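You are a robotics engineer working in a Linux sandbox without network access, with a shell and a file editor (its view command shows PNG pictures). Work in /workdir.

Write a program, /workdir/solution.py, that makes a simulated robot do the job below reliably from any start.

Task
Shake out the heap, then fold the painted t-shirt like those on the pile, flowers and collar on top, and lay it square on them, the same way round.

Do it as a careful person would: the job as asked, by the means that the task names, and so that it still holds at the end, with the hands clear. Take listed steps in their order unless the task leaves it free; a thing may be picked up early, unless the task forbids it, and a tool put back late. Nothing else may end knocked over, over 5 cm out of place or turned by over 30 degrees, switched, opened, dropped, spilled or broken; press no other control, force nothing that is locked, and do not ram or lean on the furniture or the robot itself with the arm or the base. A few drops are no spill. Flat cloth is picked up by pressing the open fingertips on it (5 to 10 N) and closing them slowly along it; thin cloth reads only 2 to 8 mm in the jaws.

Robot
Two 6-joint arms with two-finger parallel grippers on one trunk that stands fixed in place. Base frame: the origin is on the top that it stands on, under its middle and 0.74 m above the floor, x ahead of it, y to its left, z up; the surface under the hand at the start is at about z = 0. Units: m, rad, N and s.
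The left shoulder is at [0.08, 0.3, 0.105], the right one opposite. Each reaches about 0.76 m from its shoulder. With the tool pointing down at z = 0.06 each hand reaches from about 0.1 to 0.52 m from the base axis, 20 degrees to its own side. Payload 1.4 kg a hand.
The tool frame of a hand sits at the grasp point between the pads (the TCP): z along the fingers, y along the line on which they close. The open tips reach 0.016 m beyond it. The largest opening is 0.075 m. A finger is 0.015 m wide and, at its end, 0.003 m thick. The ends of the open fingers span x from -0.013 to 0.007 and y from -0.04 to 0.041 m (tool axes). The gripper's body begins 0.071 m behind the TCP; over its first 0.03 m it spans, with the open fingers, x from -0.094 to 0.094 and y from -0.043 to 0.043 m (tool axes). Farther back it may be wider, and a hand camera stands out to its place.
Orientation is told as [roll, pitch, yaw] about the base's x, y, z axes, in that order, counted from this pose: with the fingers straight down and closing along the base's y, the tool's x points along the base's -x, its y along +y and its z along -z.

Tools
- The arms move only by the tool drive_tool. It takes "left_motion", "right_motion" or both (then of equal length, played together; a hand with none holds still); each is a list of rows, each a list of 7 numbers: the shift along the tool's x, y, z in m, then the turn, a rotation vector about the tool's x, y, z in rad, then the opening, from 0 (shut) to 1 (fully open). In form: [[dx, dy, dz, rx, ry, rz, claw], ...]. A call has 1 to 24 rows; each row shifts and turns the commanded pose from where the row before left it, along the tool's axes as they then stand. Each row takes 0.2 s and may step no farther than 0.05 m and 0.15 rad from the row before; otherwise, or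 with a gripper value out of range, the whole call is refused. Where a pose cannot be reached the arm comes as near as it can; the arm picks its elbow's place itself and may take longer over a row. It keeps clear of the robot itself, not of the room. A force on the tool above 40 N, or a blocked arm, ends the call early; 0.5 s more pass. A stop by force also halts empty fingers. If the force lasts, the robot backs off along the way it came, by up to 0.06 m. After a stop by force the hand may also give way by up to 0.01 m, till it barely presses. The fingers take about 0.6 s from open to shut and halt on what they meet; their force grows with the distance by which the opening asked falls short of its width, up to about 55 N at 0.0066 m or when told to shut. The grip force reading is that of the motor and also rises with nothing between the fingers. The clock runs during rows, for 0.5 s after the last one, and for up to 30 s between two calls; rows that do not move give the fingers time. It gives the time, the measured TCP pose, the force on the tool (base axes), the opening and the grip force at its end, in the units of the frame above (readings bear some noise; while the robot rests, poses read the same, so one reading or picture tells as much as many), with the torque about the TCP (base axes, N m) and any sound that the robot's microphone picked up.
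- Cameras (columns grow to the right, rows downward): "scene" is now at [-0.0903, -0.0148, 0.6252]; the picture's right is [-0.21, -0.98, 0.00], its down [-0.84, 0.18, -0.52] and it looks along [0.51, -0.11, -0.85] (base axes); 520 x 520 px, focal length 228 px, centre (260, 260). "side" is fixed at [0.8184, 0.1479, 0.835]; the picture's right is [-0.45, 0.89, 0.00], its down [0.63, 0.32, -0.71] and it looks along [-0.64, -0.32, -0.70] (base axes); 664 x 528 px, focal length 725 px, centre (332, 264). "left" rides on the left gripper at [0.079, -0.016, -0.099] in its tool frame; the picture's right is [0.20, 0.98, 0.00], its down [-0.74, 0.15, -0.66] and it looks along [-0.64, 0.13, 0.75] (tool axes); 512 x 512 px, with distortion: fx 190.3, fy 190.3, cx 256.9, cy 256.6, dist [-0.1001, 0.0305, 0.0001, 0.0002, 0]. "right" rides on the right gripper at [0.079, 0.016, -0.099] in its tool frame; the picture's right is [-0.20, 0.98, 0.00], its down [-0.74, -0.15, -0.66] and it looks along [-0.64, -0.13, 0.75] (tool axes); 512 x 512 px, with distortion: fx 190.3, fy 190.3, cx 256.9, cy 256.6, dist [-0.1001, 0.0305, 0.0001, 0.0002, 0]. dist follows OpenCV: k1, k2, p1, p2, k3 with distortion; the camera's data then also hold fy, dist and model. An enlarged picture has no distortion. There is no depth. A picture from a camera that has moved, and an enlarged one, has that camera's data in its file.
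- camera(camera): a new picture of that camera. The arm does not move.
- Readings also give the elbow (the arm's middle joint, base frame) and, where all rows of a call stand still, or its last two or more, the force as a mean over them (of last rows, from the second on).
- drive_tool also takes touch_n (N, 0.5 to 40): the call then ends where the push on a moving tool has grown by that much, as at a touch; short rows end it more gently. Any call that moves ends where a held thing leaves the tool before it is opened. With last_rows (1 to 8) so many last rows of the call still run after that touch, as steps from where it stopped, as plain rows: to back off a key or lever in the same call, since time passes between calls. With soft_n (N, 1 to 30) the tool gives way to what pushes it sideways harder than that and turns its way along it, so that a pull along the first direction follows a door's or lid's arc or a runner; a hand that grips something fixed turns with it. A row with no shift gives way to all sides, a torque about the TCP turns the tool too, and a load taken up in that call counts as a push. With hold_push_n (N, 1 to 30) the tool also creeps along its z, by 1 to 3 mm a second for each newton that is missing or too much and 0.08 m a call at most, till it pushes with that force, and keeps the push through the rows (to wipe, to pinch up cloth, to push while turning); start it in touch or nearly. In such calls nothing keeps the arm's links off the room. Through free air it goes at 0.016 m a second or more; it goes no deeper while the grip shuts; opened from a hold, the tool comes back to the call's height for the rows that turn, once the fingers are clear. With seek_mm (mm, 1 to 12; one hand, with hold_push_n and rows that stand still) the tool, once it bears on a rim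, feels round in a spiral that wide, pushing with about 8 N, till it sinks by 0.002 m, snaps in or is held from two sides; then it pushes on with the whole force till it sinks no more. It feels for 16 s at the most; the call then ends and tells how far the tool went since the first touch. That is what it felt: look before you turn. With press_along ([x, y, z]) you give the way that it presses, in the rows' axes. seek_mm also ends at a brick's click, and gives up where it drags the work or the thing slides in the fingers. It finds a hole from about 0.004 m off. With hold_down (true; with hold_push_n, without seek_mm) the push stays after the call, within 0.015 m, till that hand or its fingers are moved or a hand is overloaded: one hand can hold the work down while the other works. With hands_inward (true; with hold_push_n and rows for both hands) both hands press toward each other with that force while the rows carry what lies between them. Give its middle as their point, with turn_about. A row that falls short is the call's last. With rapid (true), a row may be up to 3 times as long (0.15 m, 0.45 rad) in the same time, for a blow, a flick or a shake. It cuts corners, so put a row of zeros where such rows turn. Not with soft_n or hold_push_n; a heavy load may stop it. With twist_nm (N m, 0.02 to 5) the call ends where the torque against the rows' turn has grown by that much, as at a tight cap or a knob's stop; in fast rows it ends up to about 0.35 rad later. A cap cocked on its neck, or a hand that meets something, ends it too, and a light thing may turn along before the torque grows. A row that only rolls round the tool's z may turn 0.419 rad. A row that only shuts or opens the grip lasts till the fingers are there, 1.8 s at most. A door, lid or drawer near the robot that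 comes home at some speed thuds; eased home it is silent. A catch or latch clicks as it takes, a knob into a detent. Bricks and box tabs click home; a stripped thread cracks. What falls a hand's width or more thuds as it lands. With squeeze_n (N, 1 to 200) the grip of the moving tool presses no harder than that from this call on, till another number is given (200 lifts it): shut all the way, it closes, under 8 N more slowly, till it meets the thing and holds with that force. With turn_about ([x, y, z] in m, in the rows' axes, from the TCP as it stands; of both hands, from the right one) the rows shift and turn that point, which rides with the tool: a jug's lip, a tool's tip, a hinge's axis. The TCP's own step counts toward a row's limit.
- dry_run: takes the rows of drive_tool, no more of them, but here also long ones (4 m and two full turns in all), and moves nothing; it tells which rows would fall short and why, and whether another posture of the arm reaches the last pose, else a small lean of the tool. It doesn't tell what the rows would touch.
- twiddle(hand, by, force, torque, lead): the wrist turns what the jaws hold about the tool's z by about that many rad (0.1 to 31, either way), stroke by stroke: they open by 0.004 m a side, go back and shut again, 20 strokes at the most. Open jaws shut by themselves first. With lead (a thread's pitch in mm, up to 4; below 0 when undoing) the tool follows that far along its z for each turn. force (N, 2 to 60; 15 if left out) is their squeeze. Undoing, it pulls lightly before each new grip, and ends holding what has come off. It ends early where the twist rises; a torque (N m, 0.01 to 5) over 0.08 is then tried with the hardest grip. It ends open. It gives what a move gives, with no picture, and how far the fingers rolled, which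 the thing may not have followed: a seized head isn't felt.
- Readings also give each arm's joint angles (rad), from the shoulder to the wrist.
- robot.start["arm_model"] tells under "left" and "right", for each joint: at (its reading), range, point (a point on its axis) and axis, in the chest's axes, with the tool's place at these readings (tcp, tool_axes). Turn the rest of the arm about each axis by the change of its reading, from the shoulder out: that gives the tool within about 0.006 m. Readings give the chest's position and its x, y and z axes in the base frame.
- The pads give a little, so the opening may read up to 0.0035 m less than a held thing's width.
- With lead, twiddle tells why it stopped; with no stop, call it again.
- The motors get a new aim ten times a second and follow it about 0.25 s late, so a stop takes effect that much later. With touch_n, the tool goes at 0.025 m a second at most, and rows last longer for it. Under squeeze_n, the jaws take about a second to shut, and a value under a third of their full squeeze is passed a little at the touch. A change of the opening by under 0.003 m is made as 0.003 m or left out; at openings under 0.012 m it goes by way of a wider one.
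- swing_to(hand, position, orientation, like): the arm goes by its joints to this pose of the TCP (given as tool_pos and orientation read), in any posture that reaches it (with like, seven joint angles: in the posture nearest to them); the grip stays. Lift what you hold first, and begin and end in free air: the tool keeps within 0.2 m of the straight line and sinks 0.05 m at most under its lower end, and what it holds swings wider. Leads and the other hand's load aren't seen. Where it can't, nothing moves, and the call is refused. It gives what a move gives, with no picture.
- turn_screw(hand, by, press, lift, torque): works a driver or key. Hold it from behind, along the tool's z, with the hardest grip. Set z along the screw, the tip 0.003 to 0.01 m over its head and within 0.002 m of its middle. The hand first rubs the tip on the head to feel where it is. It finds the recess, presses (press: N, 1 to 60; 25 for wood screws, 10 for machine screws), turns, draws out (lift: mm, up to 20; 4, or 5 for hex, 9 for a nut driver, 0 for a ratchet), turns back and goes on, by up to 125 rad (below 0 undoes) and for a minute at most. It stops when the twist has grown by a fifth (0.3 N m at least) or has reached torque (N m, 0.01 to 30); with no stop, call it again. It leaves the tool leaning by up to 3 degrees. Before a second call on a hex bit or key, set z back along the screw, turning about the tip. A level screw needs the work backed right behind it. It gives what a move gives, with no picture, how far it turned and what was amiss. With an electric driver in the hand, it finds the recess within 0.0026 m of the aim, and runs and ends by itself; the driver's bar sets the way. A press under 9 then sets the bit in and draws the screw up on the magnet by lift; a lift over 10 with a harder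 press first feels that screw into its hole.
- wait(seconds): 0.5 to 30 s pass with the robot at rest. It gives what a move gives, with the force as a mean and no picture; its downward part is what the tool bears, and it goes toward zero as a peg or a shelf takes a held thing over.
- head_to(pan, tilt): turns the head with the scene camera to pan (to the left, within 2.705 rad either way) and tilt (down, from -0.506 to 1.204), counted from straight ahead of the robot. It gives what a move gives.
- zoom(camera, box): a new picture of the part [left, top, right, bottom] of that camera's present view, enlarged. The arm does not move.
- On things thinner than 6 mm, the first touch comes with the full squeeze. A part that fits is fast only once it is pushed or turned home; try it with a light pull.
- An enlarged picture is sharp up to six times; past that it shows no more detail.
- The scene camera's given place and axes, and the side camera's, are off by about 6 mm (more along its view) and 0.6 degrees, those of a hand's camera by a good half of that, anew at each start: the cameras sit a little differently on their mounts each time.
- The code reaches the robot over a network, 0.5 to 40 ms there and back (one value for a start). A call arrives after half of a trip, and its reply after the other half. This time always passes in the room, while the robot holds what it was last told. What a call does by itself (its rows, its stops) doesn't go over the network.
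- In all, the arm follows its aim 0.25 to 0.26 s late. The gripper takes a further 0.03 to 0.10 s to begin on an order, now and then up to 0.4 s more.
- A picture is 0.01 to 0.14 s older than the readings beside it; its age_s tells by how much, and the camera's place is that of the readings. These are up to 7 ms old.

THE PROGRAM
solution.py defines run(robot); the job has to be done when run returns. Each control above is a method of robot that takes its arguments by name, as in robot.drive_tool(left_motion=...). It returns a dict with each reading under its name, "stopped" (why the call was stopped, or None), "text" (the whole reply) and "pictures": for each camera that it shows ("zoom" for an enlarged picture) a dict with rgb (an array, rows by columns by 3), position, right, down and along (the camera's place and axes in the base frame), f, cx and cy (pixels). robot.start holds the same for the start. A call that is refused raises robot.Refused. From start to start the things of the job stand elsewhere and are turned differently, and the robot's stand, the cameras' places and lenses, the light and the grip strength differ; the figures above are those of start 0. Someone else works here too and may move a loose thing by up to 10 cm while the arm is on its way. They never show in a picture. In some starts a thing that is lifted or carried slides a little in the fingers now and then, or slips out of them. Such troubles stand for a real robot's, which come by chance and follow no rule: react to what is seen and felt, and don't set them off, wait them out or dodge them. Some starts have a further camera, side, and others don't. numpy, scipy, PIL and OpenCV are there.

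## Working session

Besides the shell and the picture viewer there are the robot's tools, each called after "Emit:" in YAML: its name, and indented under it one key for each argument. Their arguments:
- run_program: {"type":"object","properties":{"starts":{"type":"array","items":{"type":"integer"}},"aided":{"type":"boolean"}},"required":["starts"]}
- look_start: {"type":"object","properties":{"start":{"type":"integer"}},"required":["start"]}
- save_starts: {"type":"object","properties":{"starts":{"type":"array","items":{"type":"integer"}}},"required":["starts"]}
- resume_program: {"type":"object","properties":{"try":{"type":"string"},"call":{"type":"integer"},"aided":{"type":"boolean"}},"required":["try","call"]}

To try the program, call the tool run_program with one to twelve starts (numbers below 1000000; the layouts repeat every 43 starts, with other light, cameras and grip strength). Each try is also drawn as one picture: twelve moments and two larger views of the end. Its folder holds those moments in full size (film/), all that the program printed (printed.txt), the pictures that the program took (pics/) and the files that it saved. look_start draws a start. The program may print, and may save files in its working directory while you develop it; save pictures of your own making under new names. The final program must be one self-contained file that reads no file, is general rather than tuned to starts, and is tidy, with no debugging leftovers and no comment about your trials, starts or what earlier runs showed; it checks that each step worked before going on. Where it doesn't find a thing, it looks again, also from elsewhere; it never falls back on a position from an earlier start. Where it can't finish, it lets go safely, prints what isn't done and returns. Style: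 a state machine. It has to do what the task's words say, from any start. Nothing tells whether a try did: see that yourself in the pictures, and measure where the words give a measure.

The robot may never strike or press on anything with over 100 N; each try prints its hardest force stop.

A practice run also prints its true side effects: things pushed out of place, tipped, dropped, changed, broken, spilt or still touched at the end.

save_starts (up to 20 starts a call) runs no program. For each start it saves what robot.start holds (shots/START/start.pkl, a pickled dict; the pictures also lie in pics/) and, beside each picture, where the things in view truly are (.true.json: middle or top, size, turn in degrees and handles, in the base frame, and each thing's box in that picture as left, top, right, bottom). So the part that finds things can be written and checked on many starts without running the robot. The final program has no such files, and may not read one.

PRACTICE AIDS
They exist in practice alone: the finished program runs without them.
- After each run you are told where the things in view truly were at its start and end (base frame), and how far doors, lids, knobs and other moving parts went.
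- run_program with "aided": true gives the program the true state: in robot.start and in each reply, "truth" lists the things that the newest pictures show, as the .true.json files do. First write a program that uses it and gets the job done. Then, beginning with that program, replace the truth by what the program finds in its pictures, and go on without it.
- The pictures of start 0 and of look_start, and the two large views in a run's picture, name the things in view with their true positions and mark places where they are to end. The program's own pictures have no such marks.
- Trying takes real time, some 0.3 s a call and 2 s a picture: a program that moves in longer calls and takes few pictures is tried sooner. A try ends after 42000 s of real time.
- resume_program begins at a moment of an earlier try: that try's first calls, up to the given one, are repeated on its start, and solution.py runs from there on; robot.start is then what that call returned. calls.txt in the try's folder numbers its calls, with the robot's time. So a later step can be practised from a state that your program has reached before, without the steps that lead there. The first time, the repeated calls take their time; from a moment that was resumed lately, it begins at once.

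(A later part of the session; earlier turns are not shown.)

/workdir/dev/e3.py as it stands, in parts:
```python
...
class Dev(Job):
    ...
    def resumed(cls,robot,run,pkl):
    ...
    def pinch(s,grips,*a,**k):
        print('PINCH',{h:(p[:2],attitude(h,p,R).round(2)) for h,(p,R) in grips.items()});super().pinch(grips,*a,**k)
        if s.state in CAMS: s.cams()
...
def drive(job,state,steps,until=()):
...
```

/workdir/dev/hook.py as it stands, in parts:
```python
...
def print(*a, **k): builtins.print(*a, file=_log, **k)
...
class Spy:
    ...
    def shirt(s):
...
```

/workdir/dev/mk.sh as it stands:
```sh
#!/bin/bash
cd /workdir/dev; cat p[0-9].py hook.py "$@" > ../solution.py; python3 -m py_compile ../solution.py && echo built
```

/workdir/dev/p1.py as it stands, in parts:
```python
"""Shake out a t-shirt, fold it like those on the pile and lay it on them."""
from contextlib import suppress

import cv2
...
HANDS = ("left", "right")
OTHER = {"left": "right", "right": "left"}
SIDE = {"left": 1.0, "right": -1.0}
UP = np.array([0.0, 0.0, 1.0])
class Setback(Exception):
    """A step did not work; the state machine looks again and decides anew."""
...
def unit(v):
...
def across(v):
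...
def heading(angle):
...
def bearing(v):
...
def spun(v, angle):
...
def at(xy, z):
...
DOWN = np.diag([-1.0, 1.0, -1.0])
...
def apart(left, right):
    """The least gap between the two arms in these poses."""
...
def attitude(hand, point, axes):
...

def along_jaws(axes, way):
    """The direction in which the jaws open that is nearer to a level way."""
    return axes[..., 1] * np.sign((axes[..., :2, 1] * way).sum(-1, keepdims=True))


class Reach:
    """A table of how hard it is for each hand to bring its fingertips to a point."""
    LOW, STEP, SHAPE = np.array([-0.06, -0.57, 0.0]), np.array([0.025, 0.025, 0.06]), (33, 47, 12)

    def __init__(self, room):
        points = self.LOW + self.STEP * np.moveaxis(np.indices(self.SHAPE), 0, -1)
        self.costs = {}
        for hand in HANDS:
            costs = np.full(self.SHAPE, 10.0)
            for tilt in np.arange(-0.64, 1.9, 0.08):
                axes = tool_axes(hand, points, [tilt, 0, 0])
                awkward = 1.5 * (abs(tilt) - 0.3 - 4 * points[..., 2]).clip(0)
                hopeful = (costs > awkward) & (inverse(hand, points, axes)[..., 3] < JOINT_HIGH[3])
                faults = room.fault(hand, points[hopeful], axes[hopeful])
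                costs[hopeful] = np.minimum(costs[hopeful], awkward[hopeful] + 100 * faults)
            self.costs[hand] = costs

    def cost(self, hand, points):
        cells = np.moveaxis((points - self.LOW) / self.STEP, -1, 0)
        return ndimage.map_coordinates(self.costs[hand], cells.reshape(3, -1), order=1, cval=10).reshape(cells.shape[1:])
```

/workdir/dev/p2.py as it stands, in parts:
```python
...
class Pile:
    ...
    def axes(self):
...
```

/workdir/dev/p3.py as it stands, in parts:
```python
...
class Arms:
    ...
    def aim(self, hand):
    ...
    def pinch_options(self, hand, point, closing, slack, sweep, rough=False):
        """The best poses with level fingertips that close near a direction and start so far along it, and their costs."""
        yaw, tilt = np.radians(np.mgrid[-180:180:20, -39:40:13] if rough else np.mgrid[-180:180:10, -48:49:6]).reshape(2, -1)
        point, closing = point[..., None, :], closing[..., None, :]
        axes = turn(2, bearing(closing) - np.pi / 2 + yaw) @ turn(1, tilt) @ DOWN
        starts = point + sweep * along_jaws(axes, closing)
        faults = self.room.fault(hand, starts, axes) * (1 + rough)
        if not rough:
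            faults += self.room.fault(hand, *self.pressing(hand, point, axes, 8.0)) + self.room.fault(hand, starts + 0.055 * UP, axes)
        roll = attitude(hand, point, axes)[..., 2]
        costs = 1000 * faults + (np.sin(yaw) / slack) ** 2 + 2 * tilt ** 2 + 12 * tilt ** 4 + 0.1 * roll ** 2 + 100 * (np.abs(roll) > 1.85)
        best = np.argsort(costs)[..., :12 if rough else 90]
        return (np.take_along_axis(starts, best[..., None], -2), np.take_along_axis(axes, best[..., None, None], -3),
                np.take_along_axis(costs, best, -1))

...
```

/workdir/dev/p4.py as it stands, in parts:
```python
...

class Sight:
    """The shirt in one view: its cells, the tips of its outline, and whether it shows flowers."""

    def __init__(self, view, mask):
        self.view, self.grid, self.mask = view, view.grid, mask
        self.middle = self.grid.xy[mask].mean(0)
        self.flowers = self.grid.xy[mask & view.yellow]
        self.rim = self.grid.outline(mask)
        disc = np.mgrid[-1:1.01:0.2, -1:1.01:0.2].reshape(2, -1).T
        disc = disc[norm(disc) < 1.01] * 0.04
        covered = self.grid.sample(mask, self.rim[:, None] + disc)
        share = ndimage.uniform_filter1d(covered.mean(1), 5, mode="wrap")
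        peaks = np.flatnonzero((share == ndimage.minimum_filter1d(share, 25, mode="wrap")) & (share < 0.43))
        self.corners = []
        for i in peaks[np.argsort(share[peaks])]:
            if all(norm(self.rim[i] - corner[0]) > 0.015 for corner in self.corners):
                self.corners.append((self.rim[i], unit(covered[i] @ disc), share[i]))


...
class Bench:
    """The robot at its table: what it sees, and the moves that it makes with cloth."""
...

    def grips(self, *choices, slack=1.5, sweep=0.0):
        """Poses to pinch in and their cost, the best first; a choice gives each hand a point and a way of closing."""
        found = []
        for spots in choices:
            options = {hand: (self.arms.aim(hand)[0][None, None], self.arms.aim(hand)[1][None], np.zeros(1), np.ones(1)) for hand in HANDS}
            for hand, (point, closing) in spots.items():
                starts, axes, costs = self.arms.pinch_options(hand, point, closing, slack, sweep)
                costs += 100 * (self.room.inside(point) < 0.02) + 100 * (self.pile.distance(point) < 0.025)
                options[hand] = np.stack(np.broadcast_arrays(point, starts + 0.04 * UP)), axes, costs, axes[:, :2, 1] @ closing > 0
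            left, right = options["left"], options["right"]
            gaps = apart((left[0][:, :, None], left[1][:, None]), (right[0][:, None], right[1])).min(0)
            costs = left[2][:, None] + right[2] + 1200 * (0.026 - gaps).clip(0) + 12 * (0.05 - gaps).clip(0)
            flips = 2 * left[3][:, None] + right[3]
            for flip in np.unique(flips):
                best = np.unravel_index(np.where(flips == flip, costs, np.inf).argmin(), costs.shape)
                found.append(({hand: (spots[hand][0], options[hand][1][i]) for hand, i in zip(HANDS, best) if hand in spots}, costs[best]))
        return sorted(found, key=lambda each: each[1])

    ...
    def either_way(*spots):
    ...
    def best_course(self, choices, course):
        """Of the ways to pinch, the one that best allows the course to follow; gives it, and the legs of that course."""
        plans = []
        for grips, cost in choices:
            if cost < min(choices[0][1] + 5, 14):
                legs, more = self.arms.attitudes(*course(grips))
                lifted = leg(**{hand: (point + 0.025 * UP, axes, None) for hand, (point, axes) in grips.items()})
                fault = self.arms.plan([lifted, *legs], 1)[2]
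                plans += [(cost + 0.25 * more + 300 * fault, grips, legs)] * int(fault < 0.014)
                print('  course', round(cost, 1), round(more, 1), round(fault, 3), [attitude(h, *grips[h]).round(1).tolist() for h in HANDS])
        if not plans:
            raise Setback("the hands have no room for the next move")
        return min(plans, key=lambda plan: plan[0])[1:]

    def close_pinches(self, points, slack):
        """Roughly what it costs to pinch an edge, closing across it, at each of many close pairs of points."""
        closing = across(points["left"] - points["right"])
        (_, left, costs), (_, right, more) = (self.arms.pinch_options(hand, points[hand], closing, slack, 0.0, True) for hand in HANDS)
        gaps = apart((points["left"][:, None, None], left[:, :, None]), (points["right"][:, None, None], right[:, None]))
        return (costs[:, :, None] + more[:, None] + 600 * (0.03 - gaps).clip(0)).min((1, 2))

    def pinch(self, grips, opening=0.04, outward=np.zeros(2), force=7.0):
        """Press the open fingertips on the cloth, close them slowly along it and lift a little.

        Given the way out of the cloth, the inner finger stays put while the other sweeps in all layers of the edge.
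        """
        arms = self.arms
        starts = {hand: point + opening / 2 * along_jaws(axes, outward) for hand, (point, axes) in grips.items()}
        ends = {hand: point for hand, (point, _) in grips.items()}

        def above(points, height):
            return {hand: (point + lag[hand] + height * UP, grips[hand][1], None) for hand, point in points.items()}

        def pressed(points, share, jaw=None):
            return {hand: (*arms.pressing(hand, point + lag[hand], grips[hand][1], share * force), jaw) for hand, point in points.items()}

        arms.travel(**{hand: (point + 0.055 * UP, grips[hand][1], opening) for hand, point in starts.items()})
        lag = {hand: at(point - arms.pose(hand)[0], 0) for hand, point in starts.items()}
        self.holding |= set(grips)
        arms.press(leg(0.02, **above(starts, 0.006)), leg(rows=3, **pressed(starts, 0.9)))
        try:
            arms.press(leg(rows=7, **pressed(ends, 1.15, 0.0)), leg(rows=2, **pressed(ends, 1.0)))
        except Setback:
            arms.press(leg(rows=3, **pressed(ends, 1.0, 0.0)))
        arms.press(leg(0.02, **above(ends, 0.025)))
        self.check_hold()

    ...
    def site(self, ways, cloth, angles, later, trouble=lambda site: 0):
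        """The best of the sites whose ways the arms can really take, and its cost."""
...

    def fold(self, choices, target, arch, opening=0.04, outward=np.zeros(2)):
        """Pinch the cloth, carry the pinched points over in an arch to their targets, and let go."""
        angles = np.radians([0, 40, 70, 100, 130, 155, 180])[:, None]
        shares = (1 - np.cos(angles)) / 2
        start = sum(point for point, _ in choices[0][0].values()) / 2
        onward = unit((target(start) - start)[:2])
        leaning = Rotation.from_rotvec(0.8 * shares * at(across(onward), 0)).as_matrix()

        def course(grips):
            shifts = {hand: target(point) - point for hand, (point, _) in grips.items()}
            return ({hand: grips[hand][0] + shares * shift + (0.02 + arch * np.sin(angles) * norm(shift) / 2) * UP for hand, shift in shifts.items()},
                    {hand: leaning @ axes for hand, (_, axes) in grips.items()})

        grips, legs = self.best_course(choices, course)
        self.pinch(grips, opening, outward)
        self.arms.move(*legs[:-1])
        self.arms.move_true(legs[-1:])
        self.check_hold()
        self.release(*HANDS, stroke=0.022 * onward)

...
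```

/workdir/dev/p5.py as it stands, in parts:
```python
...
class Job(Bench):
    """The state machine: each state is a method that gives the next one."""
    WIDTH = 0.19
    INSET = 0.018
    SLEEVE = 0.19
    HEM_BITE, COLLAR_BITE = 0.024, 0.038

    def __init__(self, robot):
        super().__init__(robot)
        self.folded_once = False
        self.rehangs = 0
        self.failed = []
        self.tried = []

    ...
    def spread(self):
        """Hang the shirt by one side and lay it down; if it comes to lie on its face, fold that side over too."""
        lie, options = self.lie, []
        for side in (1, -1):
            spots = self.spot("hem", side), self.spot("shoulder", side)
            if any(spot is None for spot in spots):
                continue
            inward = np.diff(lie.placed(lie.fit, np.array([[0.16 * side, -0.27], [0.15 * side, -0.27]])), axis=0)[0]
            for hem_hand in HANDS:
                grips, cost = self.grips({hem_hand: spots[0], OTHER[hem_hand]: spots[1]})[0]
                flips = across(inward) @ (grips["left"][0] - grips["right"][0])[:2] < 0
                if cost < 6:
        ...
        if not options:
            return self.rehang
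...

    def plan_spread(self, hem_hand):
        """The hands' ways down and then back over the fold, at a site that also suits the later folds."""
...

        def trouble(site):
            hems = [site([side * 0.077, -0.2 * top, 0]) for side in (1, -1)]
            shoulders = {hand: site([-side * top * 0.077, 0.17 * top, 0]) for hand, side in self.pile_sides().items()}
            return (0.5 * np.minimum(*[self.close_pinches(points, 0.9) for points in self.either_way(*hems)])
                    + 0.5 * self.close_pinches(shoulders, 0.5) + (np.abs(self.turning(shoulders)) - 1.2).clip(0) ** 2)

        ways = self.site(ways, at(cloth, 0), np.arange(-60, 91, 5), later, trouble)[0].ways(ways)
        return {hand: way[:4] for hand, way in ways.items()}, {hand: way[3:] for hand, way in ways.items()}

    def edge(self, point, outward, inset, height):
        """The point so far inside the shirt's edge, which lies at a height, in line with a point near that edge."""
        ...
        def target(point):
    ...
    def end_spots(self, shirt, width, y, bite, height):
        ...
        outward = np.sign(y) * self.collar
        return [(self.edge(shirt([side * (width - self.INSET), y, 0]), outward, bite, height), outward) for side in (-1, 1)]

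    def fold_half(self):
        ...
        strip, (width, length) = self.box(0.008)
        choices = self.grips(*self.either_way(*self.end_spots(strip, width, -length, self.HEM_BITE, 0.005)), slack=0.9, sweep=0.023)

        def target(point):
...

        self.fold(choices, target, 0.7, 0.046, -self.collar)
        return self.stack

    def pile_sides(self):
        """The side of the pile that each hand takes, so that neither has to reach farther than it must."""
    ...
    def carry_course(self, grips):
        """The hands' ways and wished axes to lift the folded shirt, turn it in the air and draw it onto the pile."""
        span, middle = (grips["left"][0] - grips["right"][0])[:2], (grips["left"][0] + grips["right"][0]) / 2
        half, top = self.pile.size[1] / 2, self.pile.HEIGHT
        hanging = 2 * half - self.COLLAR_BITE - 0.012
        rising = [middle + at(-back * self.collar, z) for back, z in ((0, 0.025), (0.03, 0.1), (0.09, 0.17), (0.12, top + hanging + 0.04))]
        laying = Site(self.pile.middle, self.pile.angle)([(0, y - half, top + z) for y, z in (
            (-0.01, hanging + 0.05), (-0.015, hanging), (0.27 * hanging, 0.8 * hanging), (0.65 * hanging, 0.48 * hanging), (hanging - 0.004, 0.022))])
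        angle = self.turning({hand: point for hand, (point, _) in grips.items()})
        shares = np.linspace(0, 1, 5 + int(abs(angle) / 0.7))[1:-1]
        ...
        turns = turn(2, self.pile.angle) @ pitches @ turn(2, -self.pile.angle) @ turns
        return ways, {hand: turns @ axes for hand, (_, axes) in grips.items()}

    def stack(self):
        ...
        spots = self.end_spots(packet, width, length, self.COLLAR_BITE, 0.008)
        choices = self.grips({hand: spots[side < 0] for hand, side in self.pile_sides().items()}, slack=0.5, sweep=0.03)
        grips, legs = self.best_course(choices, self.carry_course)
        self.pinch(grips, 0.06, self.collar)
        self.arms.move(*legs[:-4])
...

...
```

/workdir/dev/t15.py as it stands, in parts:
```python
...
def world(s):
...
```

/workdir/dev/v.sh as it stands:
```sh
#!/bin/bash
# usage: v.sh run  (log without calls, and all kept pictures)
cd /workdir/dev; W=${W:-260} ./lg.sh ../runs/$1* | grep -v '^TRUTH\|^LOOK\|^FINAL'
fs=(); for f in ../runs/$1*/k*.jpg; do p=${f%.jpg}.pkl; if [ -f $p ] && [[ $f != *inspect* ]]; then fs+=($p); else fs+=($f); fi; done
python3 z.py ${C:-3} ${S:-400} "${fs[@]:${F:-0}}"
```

View /workdir/dev/m.png

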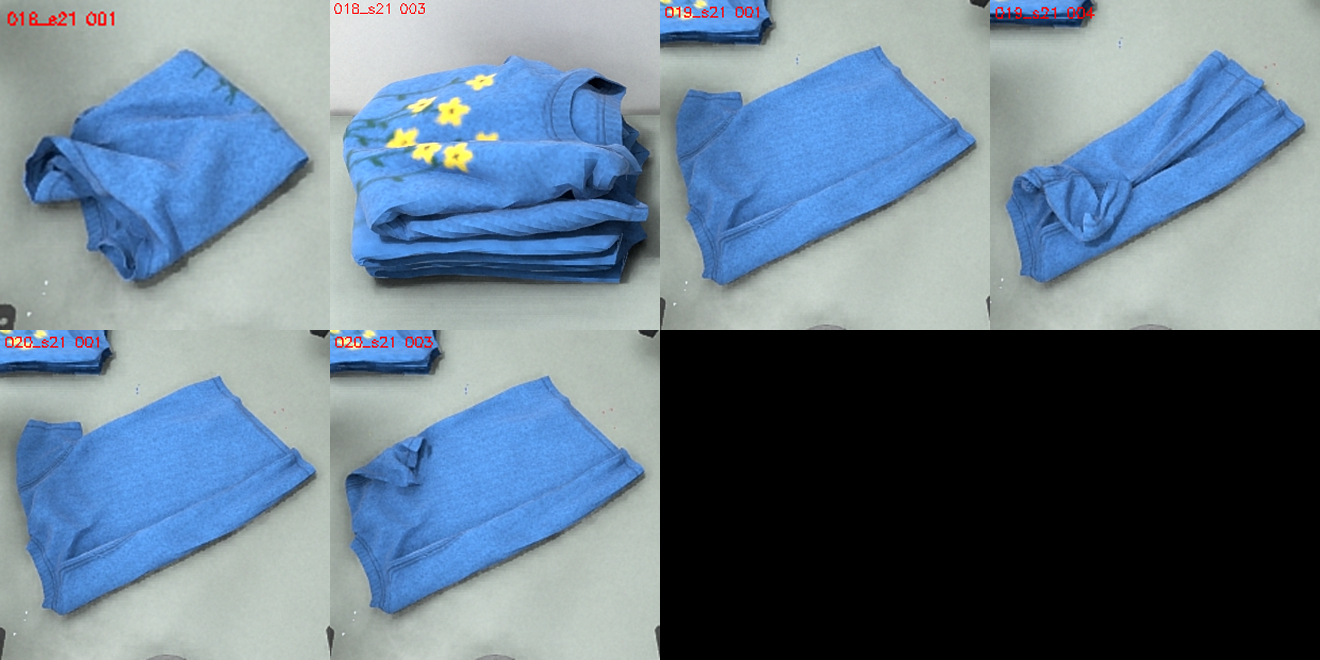

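```bash
cd /workdir/dev; python3 - <<'E'
def sub(f,*pairs):
    s=open(f).read()
    for a,b in zip(pairs[::2],pairs[1::2]):
        assert s.count(a)==1,(f,a,s.count(a));s=s.replace(a,b)
    open(f,'w').write(s)
open('sub.py','w').write('''def sub(f,*pairs):
    s=open(f).read()
    for a,b in zip(pairs[::2],pairs[1::2]):
        assert s.count(a)==1,(f,a,s.count(a));s=s.replace(a,b)
    open(f,'w').write(s)
def cut(f,a,b,new):
    s=open(f).read();i=s.index(a);k=s.index(b,i) if b else len(s)
    open(f,'w').write(s[:i]+new+s[k:])
''')
from sub import cut
sub('p1.py','from contextlib import suppress\n','from collections import namedtuple\nfrom contextlib import suppress\n')
cut('p1.py','def along_jaws','class Reach','')
sub('p3.py','''        starts = point + sweep * along_jaws(axes, closing)
''','''        starts = point + sweep * axes[..., 1] * (1.4 * np.cos(yaw)).clip(-1, 1)[:, None]
''','(np.sin(yaw) / slack) ** 2','(np.sin(yaw) / slack) ** 4',
'''that close near a direction and start so far along it, and their costs."""''','''that close near a direction: where they start, their axes and their costs."""''')
sub('p4.py','''class Sight:''','''Grip = namedtuple("Grip", "point axes start")


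class Sight:''',
'slack=1.5, sweep=0.0','slack=1.1, sweep=0.0',
'''            options = {hand: (self.arms.aim(hand)[0][None, None], self.arms.aim(hand)[1][None], np.zeros(1), np.ones(1)) for hand in HANDS}
''','''            options = {hand: (self.arms.aim(hand)[0][None, None], self.arms.aim(hand)[1][None], np.zeros(1), np.ones(1)) for hand in HANDS}
''',
'''axes, costs, axes[:, :2, 1] @ closing > 0
''','''axes, costs, axes[:, :2, 1] @ closing > 0, starts
''',
'''{hand: (spots[hand][0], options[hand][1][i]) for hand, i in zip(HANDS, best) if hand in spots}''','''{hand: Grip(spots[hand][0], options[hand][1][i], options[hand][4][i]) for hand, i in zip(HANDS, best) if hand in spots}''',
'''{hand: (point + 0.025 * UP, axes, None) for hand, (point, axes) in grips.items()}''','''{hand: (grip.point + 0.025 * UP, grip.axes, None) for hand, grip in grips.items()}''',
'attitude(h, *grips[h])','attitude(h, *grips[h][:2])',
'''    def close_pinches(self, points, slack):
        """Roughly what it costs to pinch an edge, closing across it, at each of many close pairs of points."""
        closing = across(points["left"] - points["right"])
        (_, left, costs), (_, right, more) = (self.arms.pinch_options(hand, points[hand], closing, slack, 0.0, True) for hand in HANDS)
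        gaps = apart((points["left"][:, None, None], left[:, :, None]), (points["right"][:, None, None], right[:, None]))
''','''    def rough_costs(self, spots, slack):
        """Roughly what it costs to pinch with both hands, for many pairs of points and ways of closing."""
        (_, left, costs), (_, right, more) = (self.arms.pinch_options(hand, *spots[hand], slack, 0.0, True) for hand in HANDS)
        gaps = apart((spots["left"][0][:, None, None], left[:, :, None]), (spots["right"][0][:, None, None], right[:, None]))
''',
'def pinch(self, grips, opening=0.04, outward=np.zeros(2), force=7.0):','def pinch(self, grips, opening=0.04, force=7.0):',
'''        Given the way out of the cloth, the inner finger stays put while the other sweeps in all layers of the edge.
''','''        A grip that starts beyond its point keeps the inner finger put, while the other sweeps in all layers of the edge.
''',
'''        starts = {hand: point + opening / 2 * along_jaws(axes, outward) for hand, (point, axes) in grips.items()}
        ends = {hand: point for hand, (point, _) in grips.items()}
''','''        starts, ends = {hand: grip.start for hand, grip in grips.items()}, {hand: grip.point for hand, grip in grips.items()}
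''',
'height * UP, grips[hand][1], None','height * UP, grips[hand].axes, None',
'point + lag[hand], grips[hand][1], share','point + lag[hand], grips[hand].axes, share',
'0.055 * UP, grips[hand][1], opening','0.055 * UP, grips[hand].axes, opening',
'def fold(self, choices, target, arch, opening=0.04, outward=np.zeros(2)):','def fold(self, choices, target, arch, opening=0.04):',
'sum(point for point, _ in choices[0][0].values()) / 2','sum(grip.point for grip in choices[0][0].values()) / 2',
'{hand: target(point) - point for hand, (point, _) in grips.items()}','{hand: target(grip.point) - grip.point for hand, grip in grips.items()}',
'grips[hand][0] + shares * shift','grips[hand].point + shares * shift',
'{hand: leaning @ axes for hand, (_, axes) in grips.items()}','{hand: leaning @ grip.axes for hand, grip in grips.items()}',
'self.pinch(grips, opening, outward)','self.pinch(grips, opening)')
sub('p5.py','(grips["left"][0] - grips["right"][0])[:2] < 0','(grips["left"].point - grips["right"].point)[:2] < 0',
'''    INSET = 0.018
''','','HEM_BITE, COLLAR_BITE = 0.024, 0.038','INSET, HEM_BITE, COLLAR_BITE = 0.021, 0.021, 0.04',
'''        return [(self.edge(shirt([side * (width - self.INSET), y, 0]), outward, bite, height), outward) for side in (-1, 1)]''',
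'''        return [(self.edge(shirt([side * (width - self.INSET), y, 0]), outward, bite, height), outward + side * heading(shirt.angle)) for side in (-1, 1)]''',
'slack=0.9, sweep=0.023','slack=1.0, sweep=0.023','target, 0.7, 0.046, -self.collar)','target, 0.7, 0.046)',
'''(grips["left"][0] - grips["right"][0])[:2], (grips["left"][0] + grips["right"][0]) / 2''','''(grips["left"].point - grips["right"].point)[:2], (grips["left"].point + grips["right"].point) / 2''',
'hanging = 2 * half - self.COLLAR_BITE - 0.012','hanging = 2 * half - self.COLLAR_BITE',
'''(-0.01, hanging + 0.05), (-0.015, hanging), (0.27 * hanging, 0.8 * hanging), (0.65 * hanging, 0.48 * hanging), (hanging - 0.004, 0.022))])''',
'''(-0.03, hanging + 0.04), (-0.035, hanging - 0.01), (0.2 * hanging, 0.75 * hanging), (0.65 * hanging, 0.45 * hanging), (hanging + 0.005, 0.022))])''',
'top + hanging + 0.04))]','top + hanging + 0.03))]',
'self.turning({hand: point for hand, (point, _) in grips.items()})','self.turning({hand: grip.point for hand, grip in grips.items()})',
'{hand: turns @ axes for hand, (_, axes) in grips.items()}','{hand: turns @ grip.axes for hand, grip in grips.items()}',
'slack=0.5, sweep=0.03','slack=0.7, sweep=0.03','self.pinch(grips, 0.06, self.collar)','self.pinch(grips, 0.06)')
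cut('p5.py','        def trouble(site):','        ways = self.site(ways, at(cloth','''        def trouble(site):
            def corner(x, y):
                return site([x * top * 0.075, y * top, 0]), spun(np.array([x, np.sign(y)]) * top, site.angle)

            shoulders = {hand: corner(-side, 0.17) for hand, side in self.pile_sides().items()}
            turning = self.turning({hand: point for hand, (point, _) in shoulders.items()})
            return (0.5 * np.minimum(*[self.rough_costs(spots, 1.0) for spots in self.either_way(corner(1, -0.2), corner(-1, -0.2))])
                    + 0.5 * self.rough_costs(shoulders, 0.7) + (np.abs(turning) - 1.2).clip(0) ** 2)

''')
sub('e3.py','for h,(p,R) in grips.items()','for h,(p,R,_) in grips.items()')
E
cat > t31.py <<'E'
from t15 import *
import sys,builtins,io,contextlib
for s in map(int,sys.argv[1:]):
    j,_=world(s)
    for h in HANDS: j.arms.sent[h]=(np.array([0.35,0.33*SIDE[h],0.16]),DOWN)
    for hem in('right','left'):
        got=[];j.site=lambda *a:(got.append(Bench.site(j,*a)),got[-1])[1]
        t=time.process_time();j.plan_spread(hem);t=time.process_time()-t;S,c=got[0];top=-SIDE[hem];collar=top*across(heading(S.angle))
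        j.collar=collar;sp=lambda y:[(S([sd*top*0.075,y*top,0]),collar*np.sign(y)+sd*top*heading(S.angle)) for sd in(-1,1)]
        def tl(G):
            o=[]
            for h in HANDS:
                side=unit(G[h].point-G[OTHER[h]].point)[:2];end=collar*np.sign((G[h].point[:2]-S.origin)@collar);d=G[h].axes[:2,1]
                o.append('%.1f/%d'%(np.arccos(-G[h].axes[2,2]),round((np.degrees(np.arctan2(d@side,d@end))+45)%180-45)))
            return ' '.join(o)
        out=[]
        def pin(g,*a): out.append(tl(g));raise Setback('')
        j.pinch=pin;buf=io.StringIO()
        with contextlib.redirect_stdout(buf):
            try: j.fold(j.grips(*j.either_way(*sp(-0.2)),slack=1.0,sweep=0.023),lambda p:p+at(0.365*collar,0.012),0.7)
            except Setback as e: out.append(str(e)[:9])
            try: out.append(tl(j.best_course(j.grips({h:sp(0.17)[sd<0] for h,sd in j.pile_sides().items()},slack=0.7,sweep=0.03),j.carry_course)[0]))
            except Setback as e: out.append(str(e)[:9])
        builtins.print(s,hem[0],S.origin.round(2),'dir',int(np.degrees(bearing(collar))),'site %.1f cpu %d'%(c,t),out,[' '.join(l.split()[1:4]) for l in buf.getvalue().split('\n') if l][-1:])
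E
(python3 t31.py 2 21 3 > a.txt & python3 t31.py 0 7 11 > b.txt; wait); cat a.txt b.txt
```

```text
2 r [0.26 0.03] dir 115 site 2.8 cpu 7 ['0.5/75 0.5/55', '', '0.0/65 0.5/85'] ['2.3 10.6 0.0']
2 l [0.3  0.02] dir -85 site 9.1 cpu 6 ['0.0/95 0.4/115', '', '0.5/65 0.4/45'] ['6.9 34.6 0.005']
21 r [0.29 0.03] dir 110 site 1.8 cpu 6 ['0.6/95 0.1/85', '', '0.2/65 0.4/85'] ['1.8 11.5 0.0']
21 l [0.32 0.05] dir -90 site 5.5 cpu 6 ['0.3/45 0.6/85', '', '0.4/65 0.3/55'] ['3.9 36.2 0.0']
3 r [0.27 0.02] dir 110 site 3.4 cpu 6 ['0.6/105 0.1/85', '', '0.2/65 0.4/75'] ['5.3 12.0 0.0']
3 l [0.3  0.03] dir -90 site 9.7 cpu 6 ['0.0/95 0.5/105', '', '0.4/75 0.3/55'] ['4.4 35.1 0.003']
0 r [ 0.32 -0.04] dir 90 site 3.1 cpu 7 ['0.6/85 0.3/45', '', '0.1/55 0.5/95'] ['5.6 9.5 0.0']
0 l [0.29 0.  ] dir -65 site 3.3 cpu 6 ['0.1/65 0.4/75', '', '0.5/85 0.3/65'] ['4.0 33.5 0.011']
7 r [0.26 0.02] dir 105 site 4.6 cpu 6 ['the hands', '0.2/85 0.8/75'] ['11.2 9.4 0.0']
7 l [0.29 0.  ] dir -65 site 3.7 cpu 6 ['0.1/65 0.4/75', '', 'the hands'] ['1.0 2.3 0.005']
11 r [0.27 0.03] dir 120 site 4.4 cpu 6 ['0.5/75 0.1/75', '', 'the hands'] ['1.2 8.7 0.035']
11 l [0.29 0.11] dir -140 site 6.8 cpu 6 ['the hands', 'the hands'] ['3.5 22.4 0.057']
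```

```bash
cd /workdir/dev; cat > r.py <<'E'
CAMS=('fold_half','stack')
def run(robot):
    job=Dev.resumed(Spy(robot),'017_start21','k001_judge')
    drive(job,job.judge,8)
E
grep KEEP ../runs/017*/log.txt; ./mk.sh e3.py r.py; python3 fr.py 017_start21/k001_judge | cut -c1-220 | grep 'course\|PINCH\|SETB\|Error\|BOX\|SITE\|STATE' | head
```

```text
KEEP k001_judge 121
KEEP k002_hang 
KEEP k003_judge 134
KEEP k004_fold_half 142
KEEP k005_stack 150
KEEP k006_judge 158
built
STATE judge call 121 t 0 wall 2
STATE spread call 122 t 0 wall 2
SITE ['right', 'left'] [0.285 0.03 ] 20.0 1.69 cpu 7.57
PINCH {'left': (array([0.337, 0.162]), array([ 0.  , -0.  ,  0.92])), 'right': (array([ 0.432, -0.186]), array([ 0.  , -0.  ,  0.73]))}
STATE judge call 132 t 16.8 wall 10
STATE spread call 134 t 18.3 wall 10
SITE ['right', 'left'] [0.285 0.03 ] 20.0 1.69 cpu 6.65
PINCH {'left': (array([0.337, 0.162]), array([ 0.  , -0.  ,  0.92])), 'right': (array([ 0.432, -0.186]), array([ 0.  , -0.  ,  0.73]))}
STATE judge call 144 t 35.1 wall 17
STATE spread call 146 t 36.6 wall 17
```

Emit:
resume_program:
  try: "017_start21"
  call: 120
  aided: true

```text
start 21: the program ran to its end; ended at 247 s after 30 calls; force stops 0; side effects: none; picture: runs/034_start21/film.png
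truly, at the start (base frame, m): painted t-shirt middle [0.194, 0.111, 0.028], its own corners (two of the hem, then the upper outer ends) [[0.147, 0.065, 0.002], [0.237, 0.048, 0.002], [0.276, 0.061, 0.001], [0.1, 0.112, 0.001]], the middle of its top edge [0.26, 0.188, 0.002], 20% lying open; folded blue t-shirt middle [0.613, 0.212, 0.031], turned -176.0 degrees; folded blue t-shirt middle [0.619, 0.207, 0.01], turned -178.0 degrees
truly, at the end (base frame, m): painted t-shirt middle [0.281, 0.048, 0.009], its own corners (two of the hem, then the upper outer ends) [[0.386, -0.138, 0.009], [0.339, -0.172, 0.016], [0.219, 0.141, 0.005], [0.272, 0.186, 0.019]], the middle of its top edge [0.212, 0.225, 0.002], 47% lying open; folded blue t-shirt middle [0.617, 0.208, 0.031], turned -176.0 degrees; folded blue t-shirt middle [0.623, 0.204, 0.01], turned -179.0 degrees; teal painted ornament middle [0.522, -0.405, 0.59], turned 180.0 degrees; pink painted ornament middle [0.412, -0.405, 0.56], turned -110.0 degrees
```

```bash
cd /workdir/dev; cat lg.sh; C=4 S=340 ./v.sh 034; grep FINAL -A1 ../runs/034*/log.txt
```

```text
#!/bin/bash
# usage: lg.sh folder...
for f in "$@"; do echo "=== $f"; grep -v '^  \[.*[0-9]$\|KEEP' $f/log.txt | cut -c1-${W:-200}; done
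=== ../runs/034_start21
STATE judge call 121 t 0 wall 2
STATE spread call 122 t 0 wall 4
SITE ['right', 'left'] [0.285 0.03 ] 20.0 1.69 cpu 8.35
PINCH {'left': (array([0.339, 0.162]), array([ 0.  , -0.  ,  0.93])), 'right': (array([ 0.432, -0.186]), array([ 0.  , -0.  ,  0.73]))}
STATE judge call 133 t 212.8 wall 130
STATE fold_side call 135 t 214.1 wall 132
  course 0.3 0.6 0.0 [[0.0, -0.0, 0.7], [0.1, -0.2, -1.1]]
  course 0.5 0.7 0.0 [[0.0, -0.0, 0.7], [0.0, -0.2, 1.7]]
  course 0.6 0.6 0.0 [[0.0, -0.0, -1.7], [0.1, -0.2, -1.1]]
  course 0.7 0.7 0.0 [[0.0, -0.0, -1.7], [0.0, -0.2, 1.7]]
PINCH {'left': (array([0.412, 0.234]), array([ 0.  , -0.  ,  0.71])), 'right': (array([ 0.493, -0.081]), array([ 0.1 , -0.18, -1.07]))}
STATE fold_half call 142 t 229.5 wall 202
BOX [0.294 0.038] 22.0 [0.185 0.422]
  course 1.7 2.2 0.071 [[0.4, 0.1, 0.3], [0.0, 0.3, -1.7]]
  course 2.2 3.1 0.0 [[0.4, 0.1, 0.3], [-0.2, -0.4, 1.0]]
  course 4.7 1.7 0.0 [[0.4, -0.2, -0.4], [-0.2, -0.6, 1.2]]
  course 5.5 4.8 0.0 [[0.7, -0.0, -0.0], [0.0, -0.1, 1.8]]
  course 5.6 5.0 0.001 [[0.7, -0.1, -0.1], [0.3, -0.3, -0.6]]
PINCH {'left': (array([ 0.426, -0.094]), array([0.4 , 0.11, 0.25])), 'right': (array([ 0.301, -0.169]), array([-0.21, -0.36,  1.03]))}
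SETBACK a hand holds no cloth
STATE recover call 148 t 241.6 wall 241
STATE judge call 149 t 244.0 wall 250
STATE spread call 151 t 246.6 wall 252
```

View /workdir/dev/m.png

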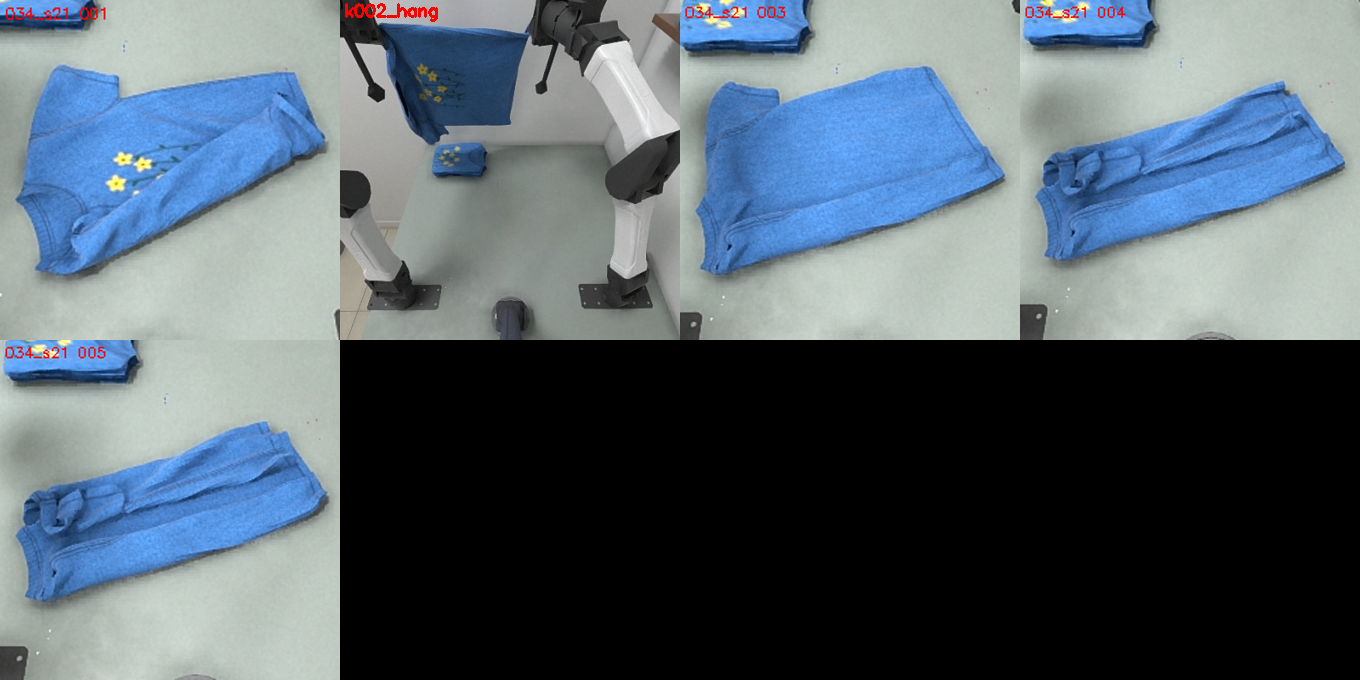

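```bash
cd /workdir/dev; sed -n '/STATE fold_side/,/STATE recover/p' ../runs/034*/log.txt | cut -c1-200; grep KEEP ../runs/034*/log.txt; python3 z.py 2 650 ../runs/034*/k00[45]*.pkl
```

```text
STATE fold_side call 135 t 214.1 wall 132
  course 0.3 0.6 0.0 [[0.0, -0.0, 0.7], [0.1, -0.2, -1.1]]
  course 0.5 0.7 0.0 [[0.0, -0.0, 0.7], [0.0, -0.2, 1.7]]
  course 0.6 0.6 0.0 [[0.0, -0.0, -1.7], [0.1, -0.2, -1.1]]
  course 0.7 0.7 0.0 [[0.0, -0.0, -1.7], [0.0, -0.2, 1.7]]
PINCH {'left': (array([0.412, 0.234]), array([ 0.  , -0.  ,  0.71])), 'right': (array([ 0.493, -0.081]), array([ 0.1 , -0.18, -1.07]))}
  [136 drive_tool wall 2 dt 4.1 t 218.2] L [0.4134, 0.2271, 0.0766] F[0.5, 0.9, 1.3] w 0.0407 R [0.5008, -0.0853, 0.0736] F[-4.8, -1.9, -1.4] w 0.04
  [lag [-2.  0. -6.] [-6. -1. -1.] tip [0.414 0.234 0.061] [ 0.499 -0.079  0.056] 0
  [137 drive_tool wall 10 dt 2.2 t 220.4] L [0.4103, 0.2257, 0.0167] F[2.3, -1.3, 7.9] w 0.0377 R [0.4943, -0.0876, 0.0211] F[1.8, 1.2, 9.4] w 0.04
  [lag [ -3.  -1. -19.] [-16.  -5. -29.] tip [0.411 0.232 0.001] [ 0.493 -0.081  0.003] 0
  [138 drive_tool wall 18 dt 2.9 t 223.3] L [0.4084, 0.2252, 0.0164] F[-1.2, 1.0, 7.0] w 0.0033 R [0.4892, -0.0878, 0.021] F[-1.4, -1.0, 10.2] w 0.0019
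  [lag [ -2.  -0. -20.] [-12.  -5. -31.] tip [0.409 0.232 0.001] [ 0.487 -0.081  0.003] 0
  [139 drive_tool wall 6 dt 1.1 t 224.4] L [0.4095, 0.2269, 0.0397] F[-0.2, -0.6, -1.1] w 0.0033 R [0.4938, -0.0862, 0.0436] F[5.4, 3.1, 2.2] w 0.0019
  [lag [1. 0. 1.] [-6. -2. -1.] tip [0.41  0.234 0.024] [ 0.492 -0.08   0.026] 0
  [140 drive_tool wall 16 dt 2.6 t 227.0] L [0.253, 0.18, 0.0655] F[2.9, -2.9, 1.4] w 0.0033 R [0.39, -0.1277, 0.0519] F[1.0, 0.1, 0.4] w 0.0019
  [lag [-2.  1. -4.] [-8. -3.  4.] tip [0.261 0.187 0.052] [ 0.396 -0.119  0.035] 0
  [141 drive_tool wall 5 dt 0.7 t 227.7] L [0.2442, 0.1789, 0.0361] F[0.3, 1.0, 1.8] w 0.0033 R [0.3768, -0.1316, 0.0378] F[2.3, 2.3, 0.6] w 0.0019
  [lag [-2.  2. -7.] [-7. -4.  3.] tip [0.252 0.186 0.023] [ 0.383 -0.123  0.021] 0
  [142 drive_tool wall 10 dt 1.8 t 229.5] L [0.2045, 0.1724, 0.0919] F[-0.1, 2.3, -2.8] w 0.03 R [0.3419, -0.1484, 0.0978] F[-2.5, -2.5, -1.0] w 0.03
  [lag [ 1. -3. -2.] [-6. -1.  5.] tip [0.213 0.179 0.078] [ 0.342 -0.143  0.079] 0
STATE fold_half call 142 t 229.5 wall 202
  [143 drive_tool wall 1 dt 1.5 t 231.0] L [0.3574, 0.3207, 0.1737] F[-2.9, -0.3, -2.3] w 0.03 R [0.5753, -0.2039, 0.1725] F[1.2, -0.6, 1.5] w 0.03
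  [lag [-2.  3. -3.] [-2.  1.  1.] tip [0.361 0.327 0.158] [ 0.586 -0.197  0.16 ] 0
TRUTH [[0.389, -0.138, 0.011], [0.34, -0.173, 0.018], [0.219, 0.141, 0.005], [0.272, 0.187, 0.019]] [0.212, 0.225, 0.002] 0.47 0.041
LOOK fold_half  area 0.073 pile [0.623 0.218] 184
KEEP k004_fold_half 144
BOX [0.294 0.038] 22.0 [0.185 0.422]
  course 1.7 2.2 0.071 [[0.4, 0.1, 0.3], [0.0, 0.3, -1.7]]
  course 2.2 3.1 0.0 [[0.4, 0.1, 0.3], [-0.2, -0.4, 1.0]]
  course 4.7 1.7 0.0 [[0.4, -0.2, -0.4], [-0.2, -0.6, 1.2]]
  course 5.5 4.8 0.0 [[0.7, -0.0, -0.0], [0.0, -0.1, 1.8]]
  course 5.6 5.0 0.001 [[0.7, -0.1, -0.1], [0.3, -0.3, -0.6]]
PINCH {'left': (array([ 0.426, -0.094]), array([0.4 , 0.11, 0.25])), 'right': (array([ 0.301, -0.169]), array([-0.21, -0.36,  1.03]))}
  [145 drive_tool wall 2 dt 5.2 t 236.2] L [0.4415, -0.0813, 0.0754] F[-7.1, 6.2, -1.4] w 0.0459 R [0.2996, -0.1958, 0.0651] F[0.6, 0.4, 1.3] w 0.0462
  [lag [-2. -1. -6.] [-7. -3.  2.] tip [ 0.446 -0.083  0.061] [ 0.296 -0.185  0.053] 0
  [146 drive_tool wall 7 dt 1.7 t 237.9] L [0.4388, -0.0812, 0.0201] F[2.8, 0.0, 8.6] w 0.0459 R [0.2946, -0.1968, 0.0162] F[-0.8, -1.8, 13.0] w 0.0459
  [lag [-15.  12. -39.] [  1. -11. -24.] tip [ 0.443 -0.082  0.005] [ 0.291 -0.186  0.004] 0
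  [147 drive_tool wall 18 dt 2.3 t 240.2] L [0.4259, -0.0895, 0.0201] F[-1.7, 3.1, 6.2] w 0.0 R [0.3033, -0.1798, 0.0163] F[1.1, -3.1, 14.1] w 0.003
  [lag [-22.  14. -42.] [  6. -10. -27.] tip [ 0.431 -0.091  0.006] [ 0.299 -0.169  0.005] 0
  [148 drive_tool wall 8 dt 1.4 t 241.6] L [0.4195, -0.0909, 0.0389] F[1.8, -0.4, 0.6] w 0.0 R [0.303, -0.1769, 0.0307] F[-1.3, -0.4, -2.2] w 0.0026
  [lag [-0. -3.  1.] [-5. -6.  6.] tip [ 0.424 -0.092  0.024] [ 0.299 -0.166  0.019] 0
SETBACK a hand holds no cloth
STATE recover call 148 t 241.6 wall 241
KEEP k001_judge 122
KEEP k002_hang 
KEEP k003_judge 135
KEEP k004_fold_half 144
KEEP k005_judge 151
```

View /workdir/dev/m.png

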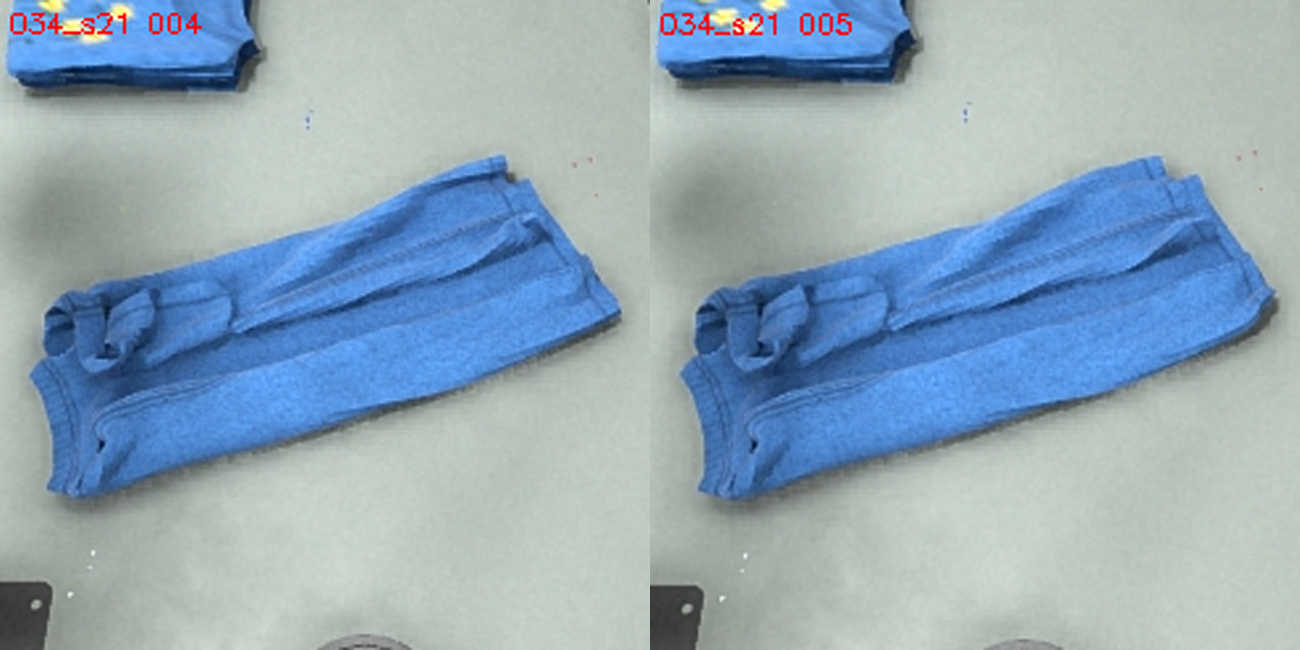

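```bash
cd /workdir/dev; cat > t35.py <<'E'
import glob,re,collections,sys,numpy as np
D=collections.defaultdict(list)
for f in sorted(glob.glob('../runs/*/log.txt')):
    if int(f.split('/')[2][:3])<int(sys.argv[1]): continue
    L=open(f).read().split('\n');st=''
    for i,l in enumerate(L):
        if l.startswith('STATE'): st=l.split()[1]
        if l.startswith('PINCH'):
            hs=re.findall(r"'(left|right)': \(array\(\[[^\]]*\]\), array\(\[([^\]]*)\]",l)
            for h,a in hs:
                a=[float(v) for v in a.split(',')];tilt=np.arccos(np.cos(a[0])*np.cos(a[1]))
                ws=[float(w) for k in L[i+1:i+14] for w in re.findall(h[0].upper()+r' \[[^\]]*\] F\[[^\]]*\] w ([-0-9.]+)',k)]
                k=next((k for k,w in enumerate(ws) if w<0.015),None)
                if k is not None: D[st].append((round(1000*ws[min(k+1,len(ws)-1)],1),round(float(tilt),1),f.split('/')[2][:3]+h[0]))
for s,v in D.items():
    w=np.array([x[0] for x in v]);print(s,len(v),'hist',np.histogram(w,[-1,1,2.6,3.5,5,7,20])[0])
    print('   ',' '.join(f'{a}/{t}' + (f'/{r}' if len(v)<30 else '') for a,t,r in v))
E
python3 t35.py 10
```

```text
shake_out 44 hist [ 0  2 15 17  8  2]
    5.8/0.3 2.9/0.0 2.9/0.0 3.5/0.0 3.2/0.0 4.5/0.0 6.1/0.0 5.1/0.0 3.2/0.0 4.3/0.0 2.5/0.0 3.2/0.3 2.7/0.4 2.9/0.0 8.1/0.2 8.3/0.0 3.4/0.0 6.1/0.2 3.5/0.3 3.1/0.0 3.5/0.3 3.3/0.1 3.7/0.0 5.9/0.0 3.0/0.0 3.0/0.0 1.0/0.0 4.3/0.0 3.4/0.0 5.0/0.1 3.8/0.3 5.5/0.0 3.1/0.1 4.3/0.0 3.6/0.0 3.6/0.0 3.6/0.0 4.9/0.0 4.3/0.0 4.6/0.1 3.0/0.0 4.3/0.1 4.4/0.5 6.3/0.4
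spread 12 hist [0 4 6 2 0 0]
    3.9/0.0/015l 4.3/0.2/015r 3.0/0.1/015r 3.0/0.1/015l 1.9/0.0/015r 3.3/0.0/015l 3.1/0.0/015l 1.7/0.0/015r 1.9/0.0/017r 3.0/0.0/017l 3.0/0.0/034l 1.9/0.0/034r
fold_side 15 hist [1 9 4 1 0 0]
    3.3/0.0/015l 2.2/0.2/015r 1.9/0.0/017l 2.2/0.3/017r 2.6/0.0/019l 2.2/0.3/019r 1.9/0.0/020l 0.0/0.0/020l 2.2/0.3/020r 4.1/0.0/021l 3.0/0.2/021r 2.2/0.0/031l 2.2/0.4/031r 3.3/0.0/034l 1.9/0.2/034r
fold_half 18 hist [2 7 8 1 0 0]
    2.2/0.7/017l 3.0/0.2/017r 2.6/0.6/021l 3.3/0.1/021r 3.0/0.0/022l 3.0/0.2/022r 2.2/0.6/023l 1.9/0.1/023r 2.2/0.1/029l 2.6/0.5/029r 1.9/0.8/030l 3.7/0.1/030r 1.5/0.8/031l 2.6/0.1/031r 0.4/0.8/032l 1.9/0.2/032r 0.0/0.4/034l 2.6/0.4/034r
stack 11 hist [1 2 2 5 1 0]
    3.0/0.8/017l 5.2/0.4/018l 3.7/0.6/021l 0.0/0.6/022l 4.4/0.0/022r 4.4/0.1/026l 3.3/0.2/026r 1.9/0.4/030l 1.9/0.3/030r 4.1/0.1/033l 4.1/0.1/033r
```

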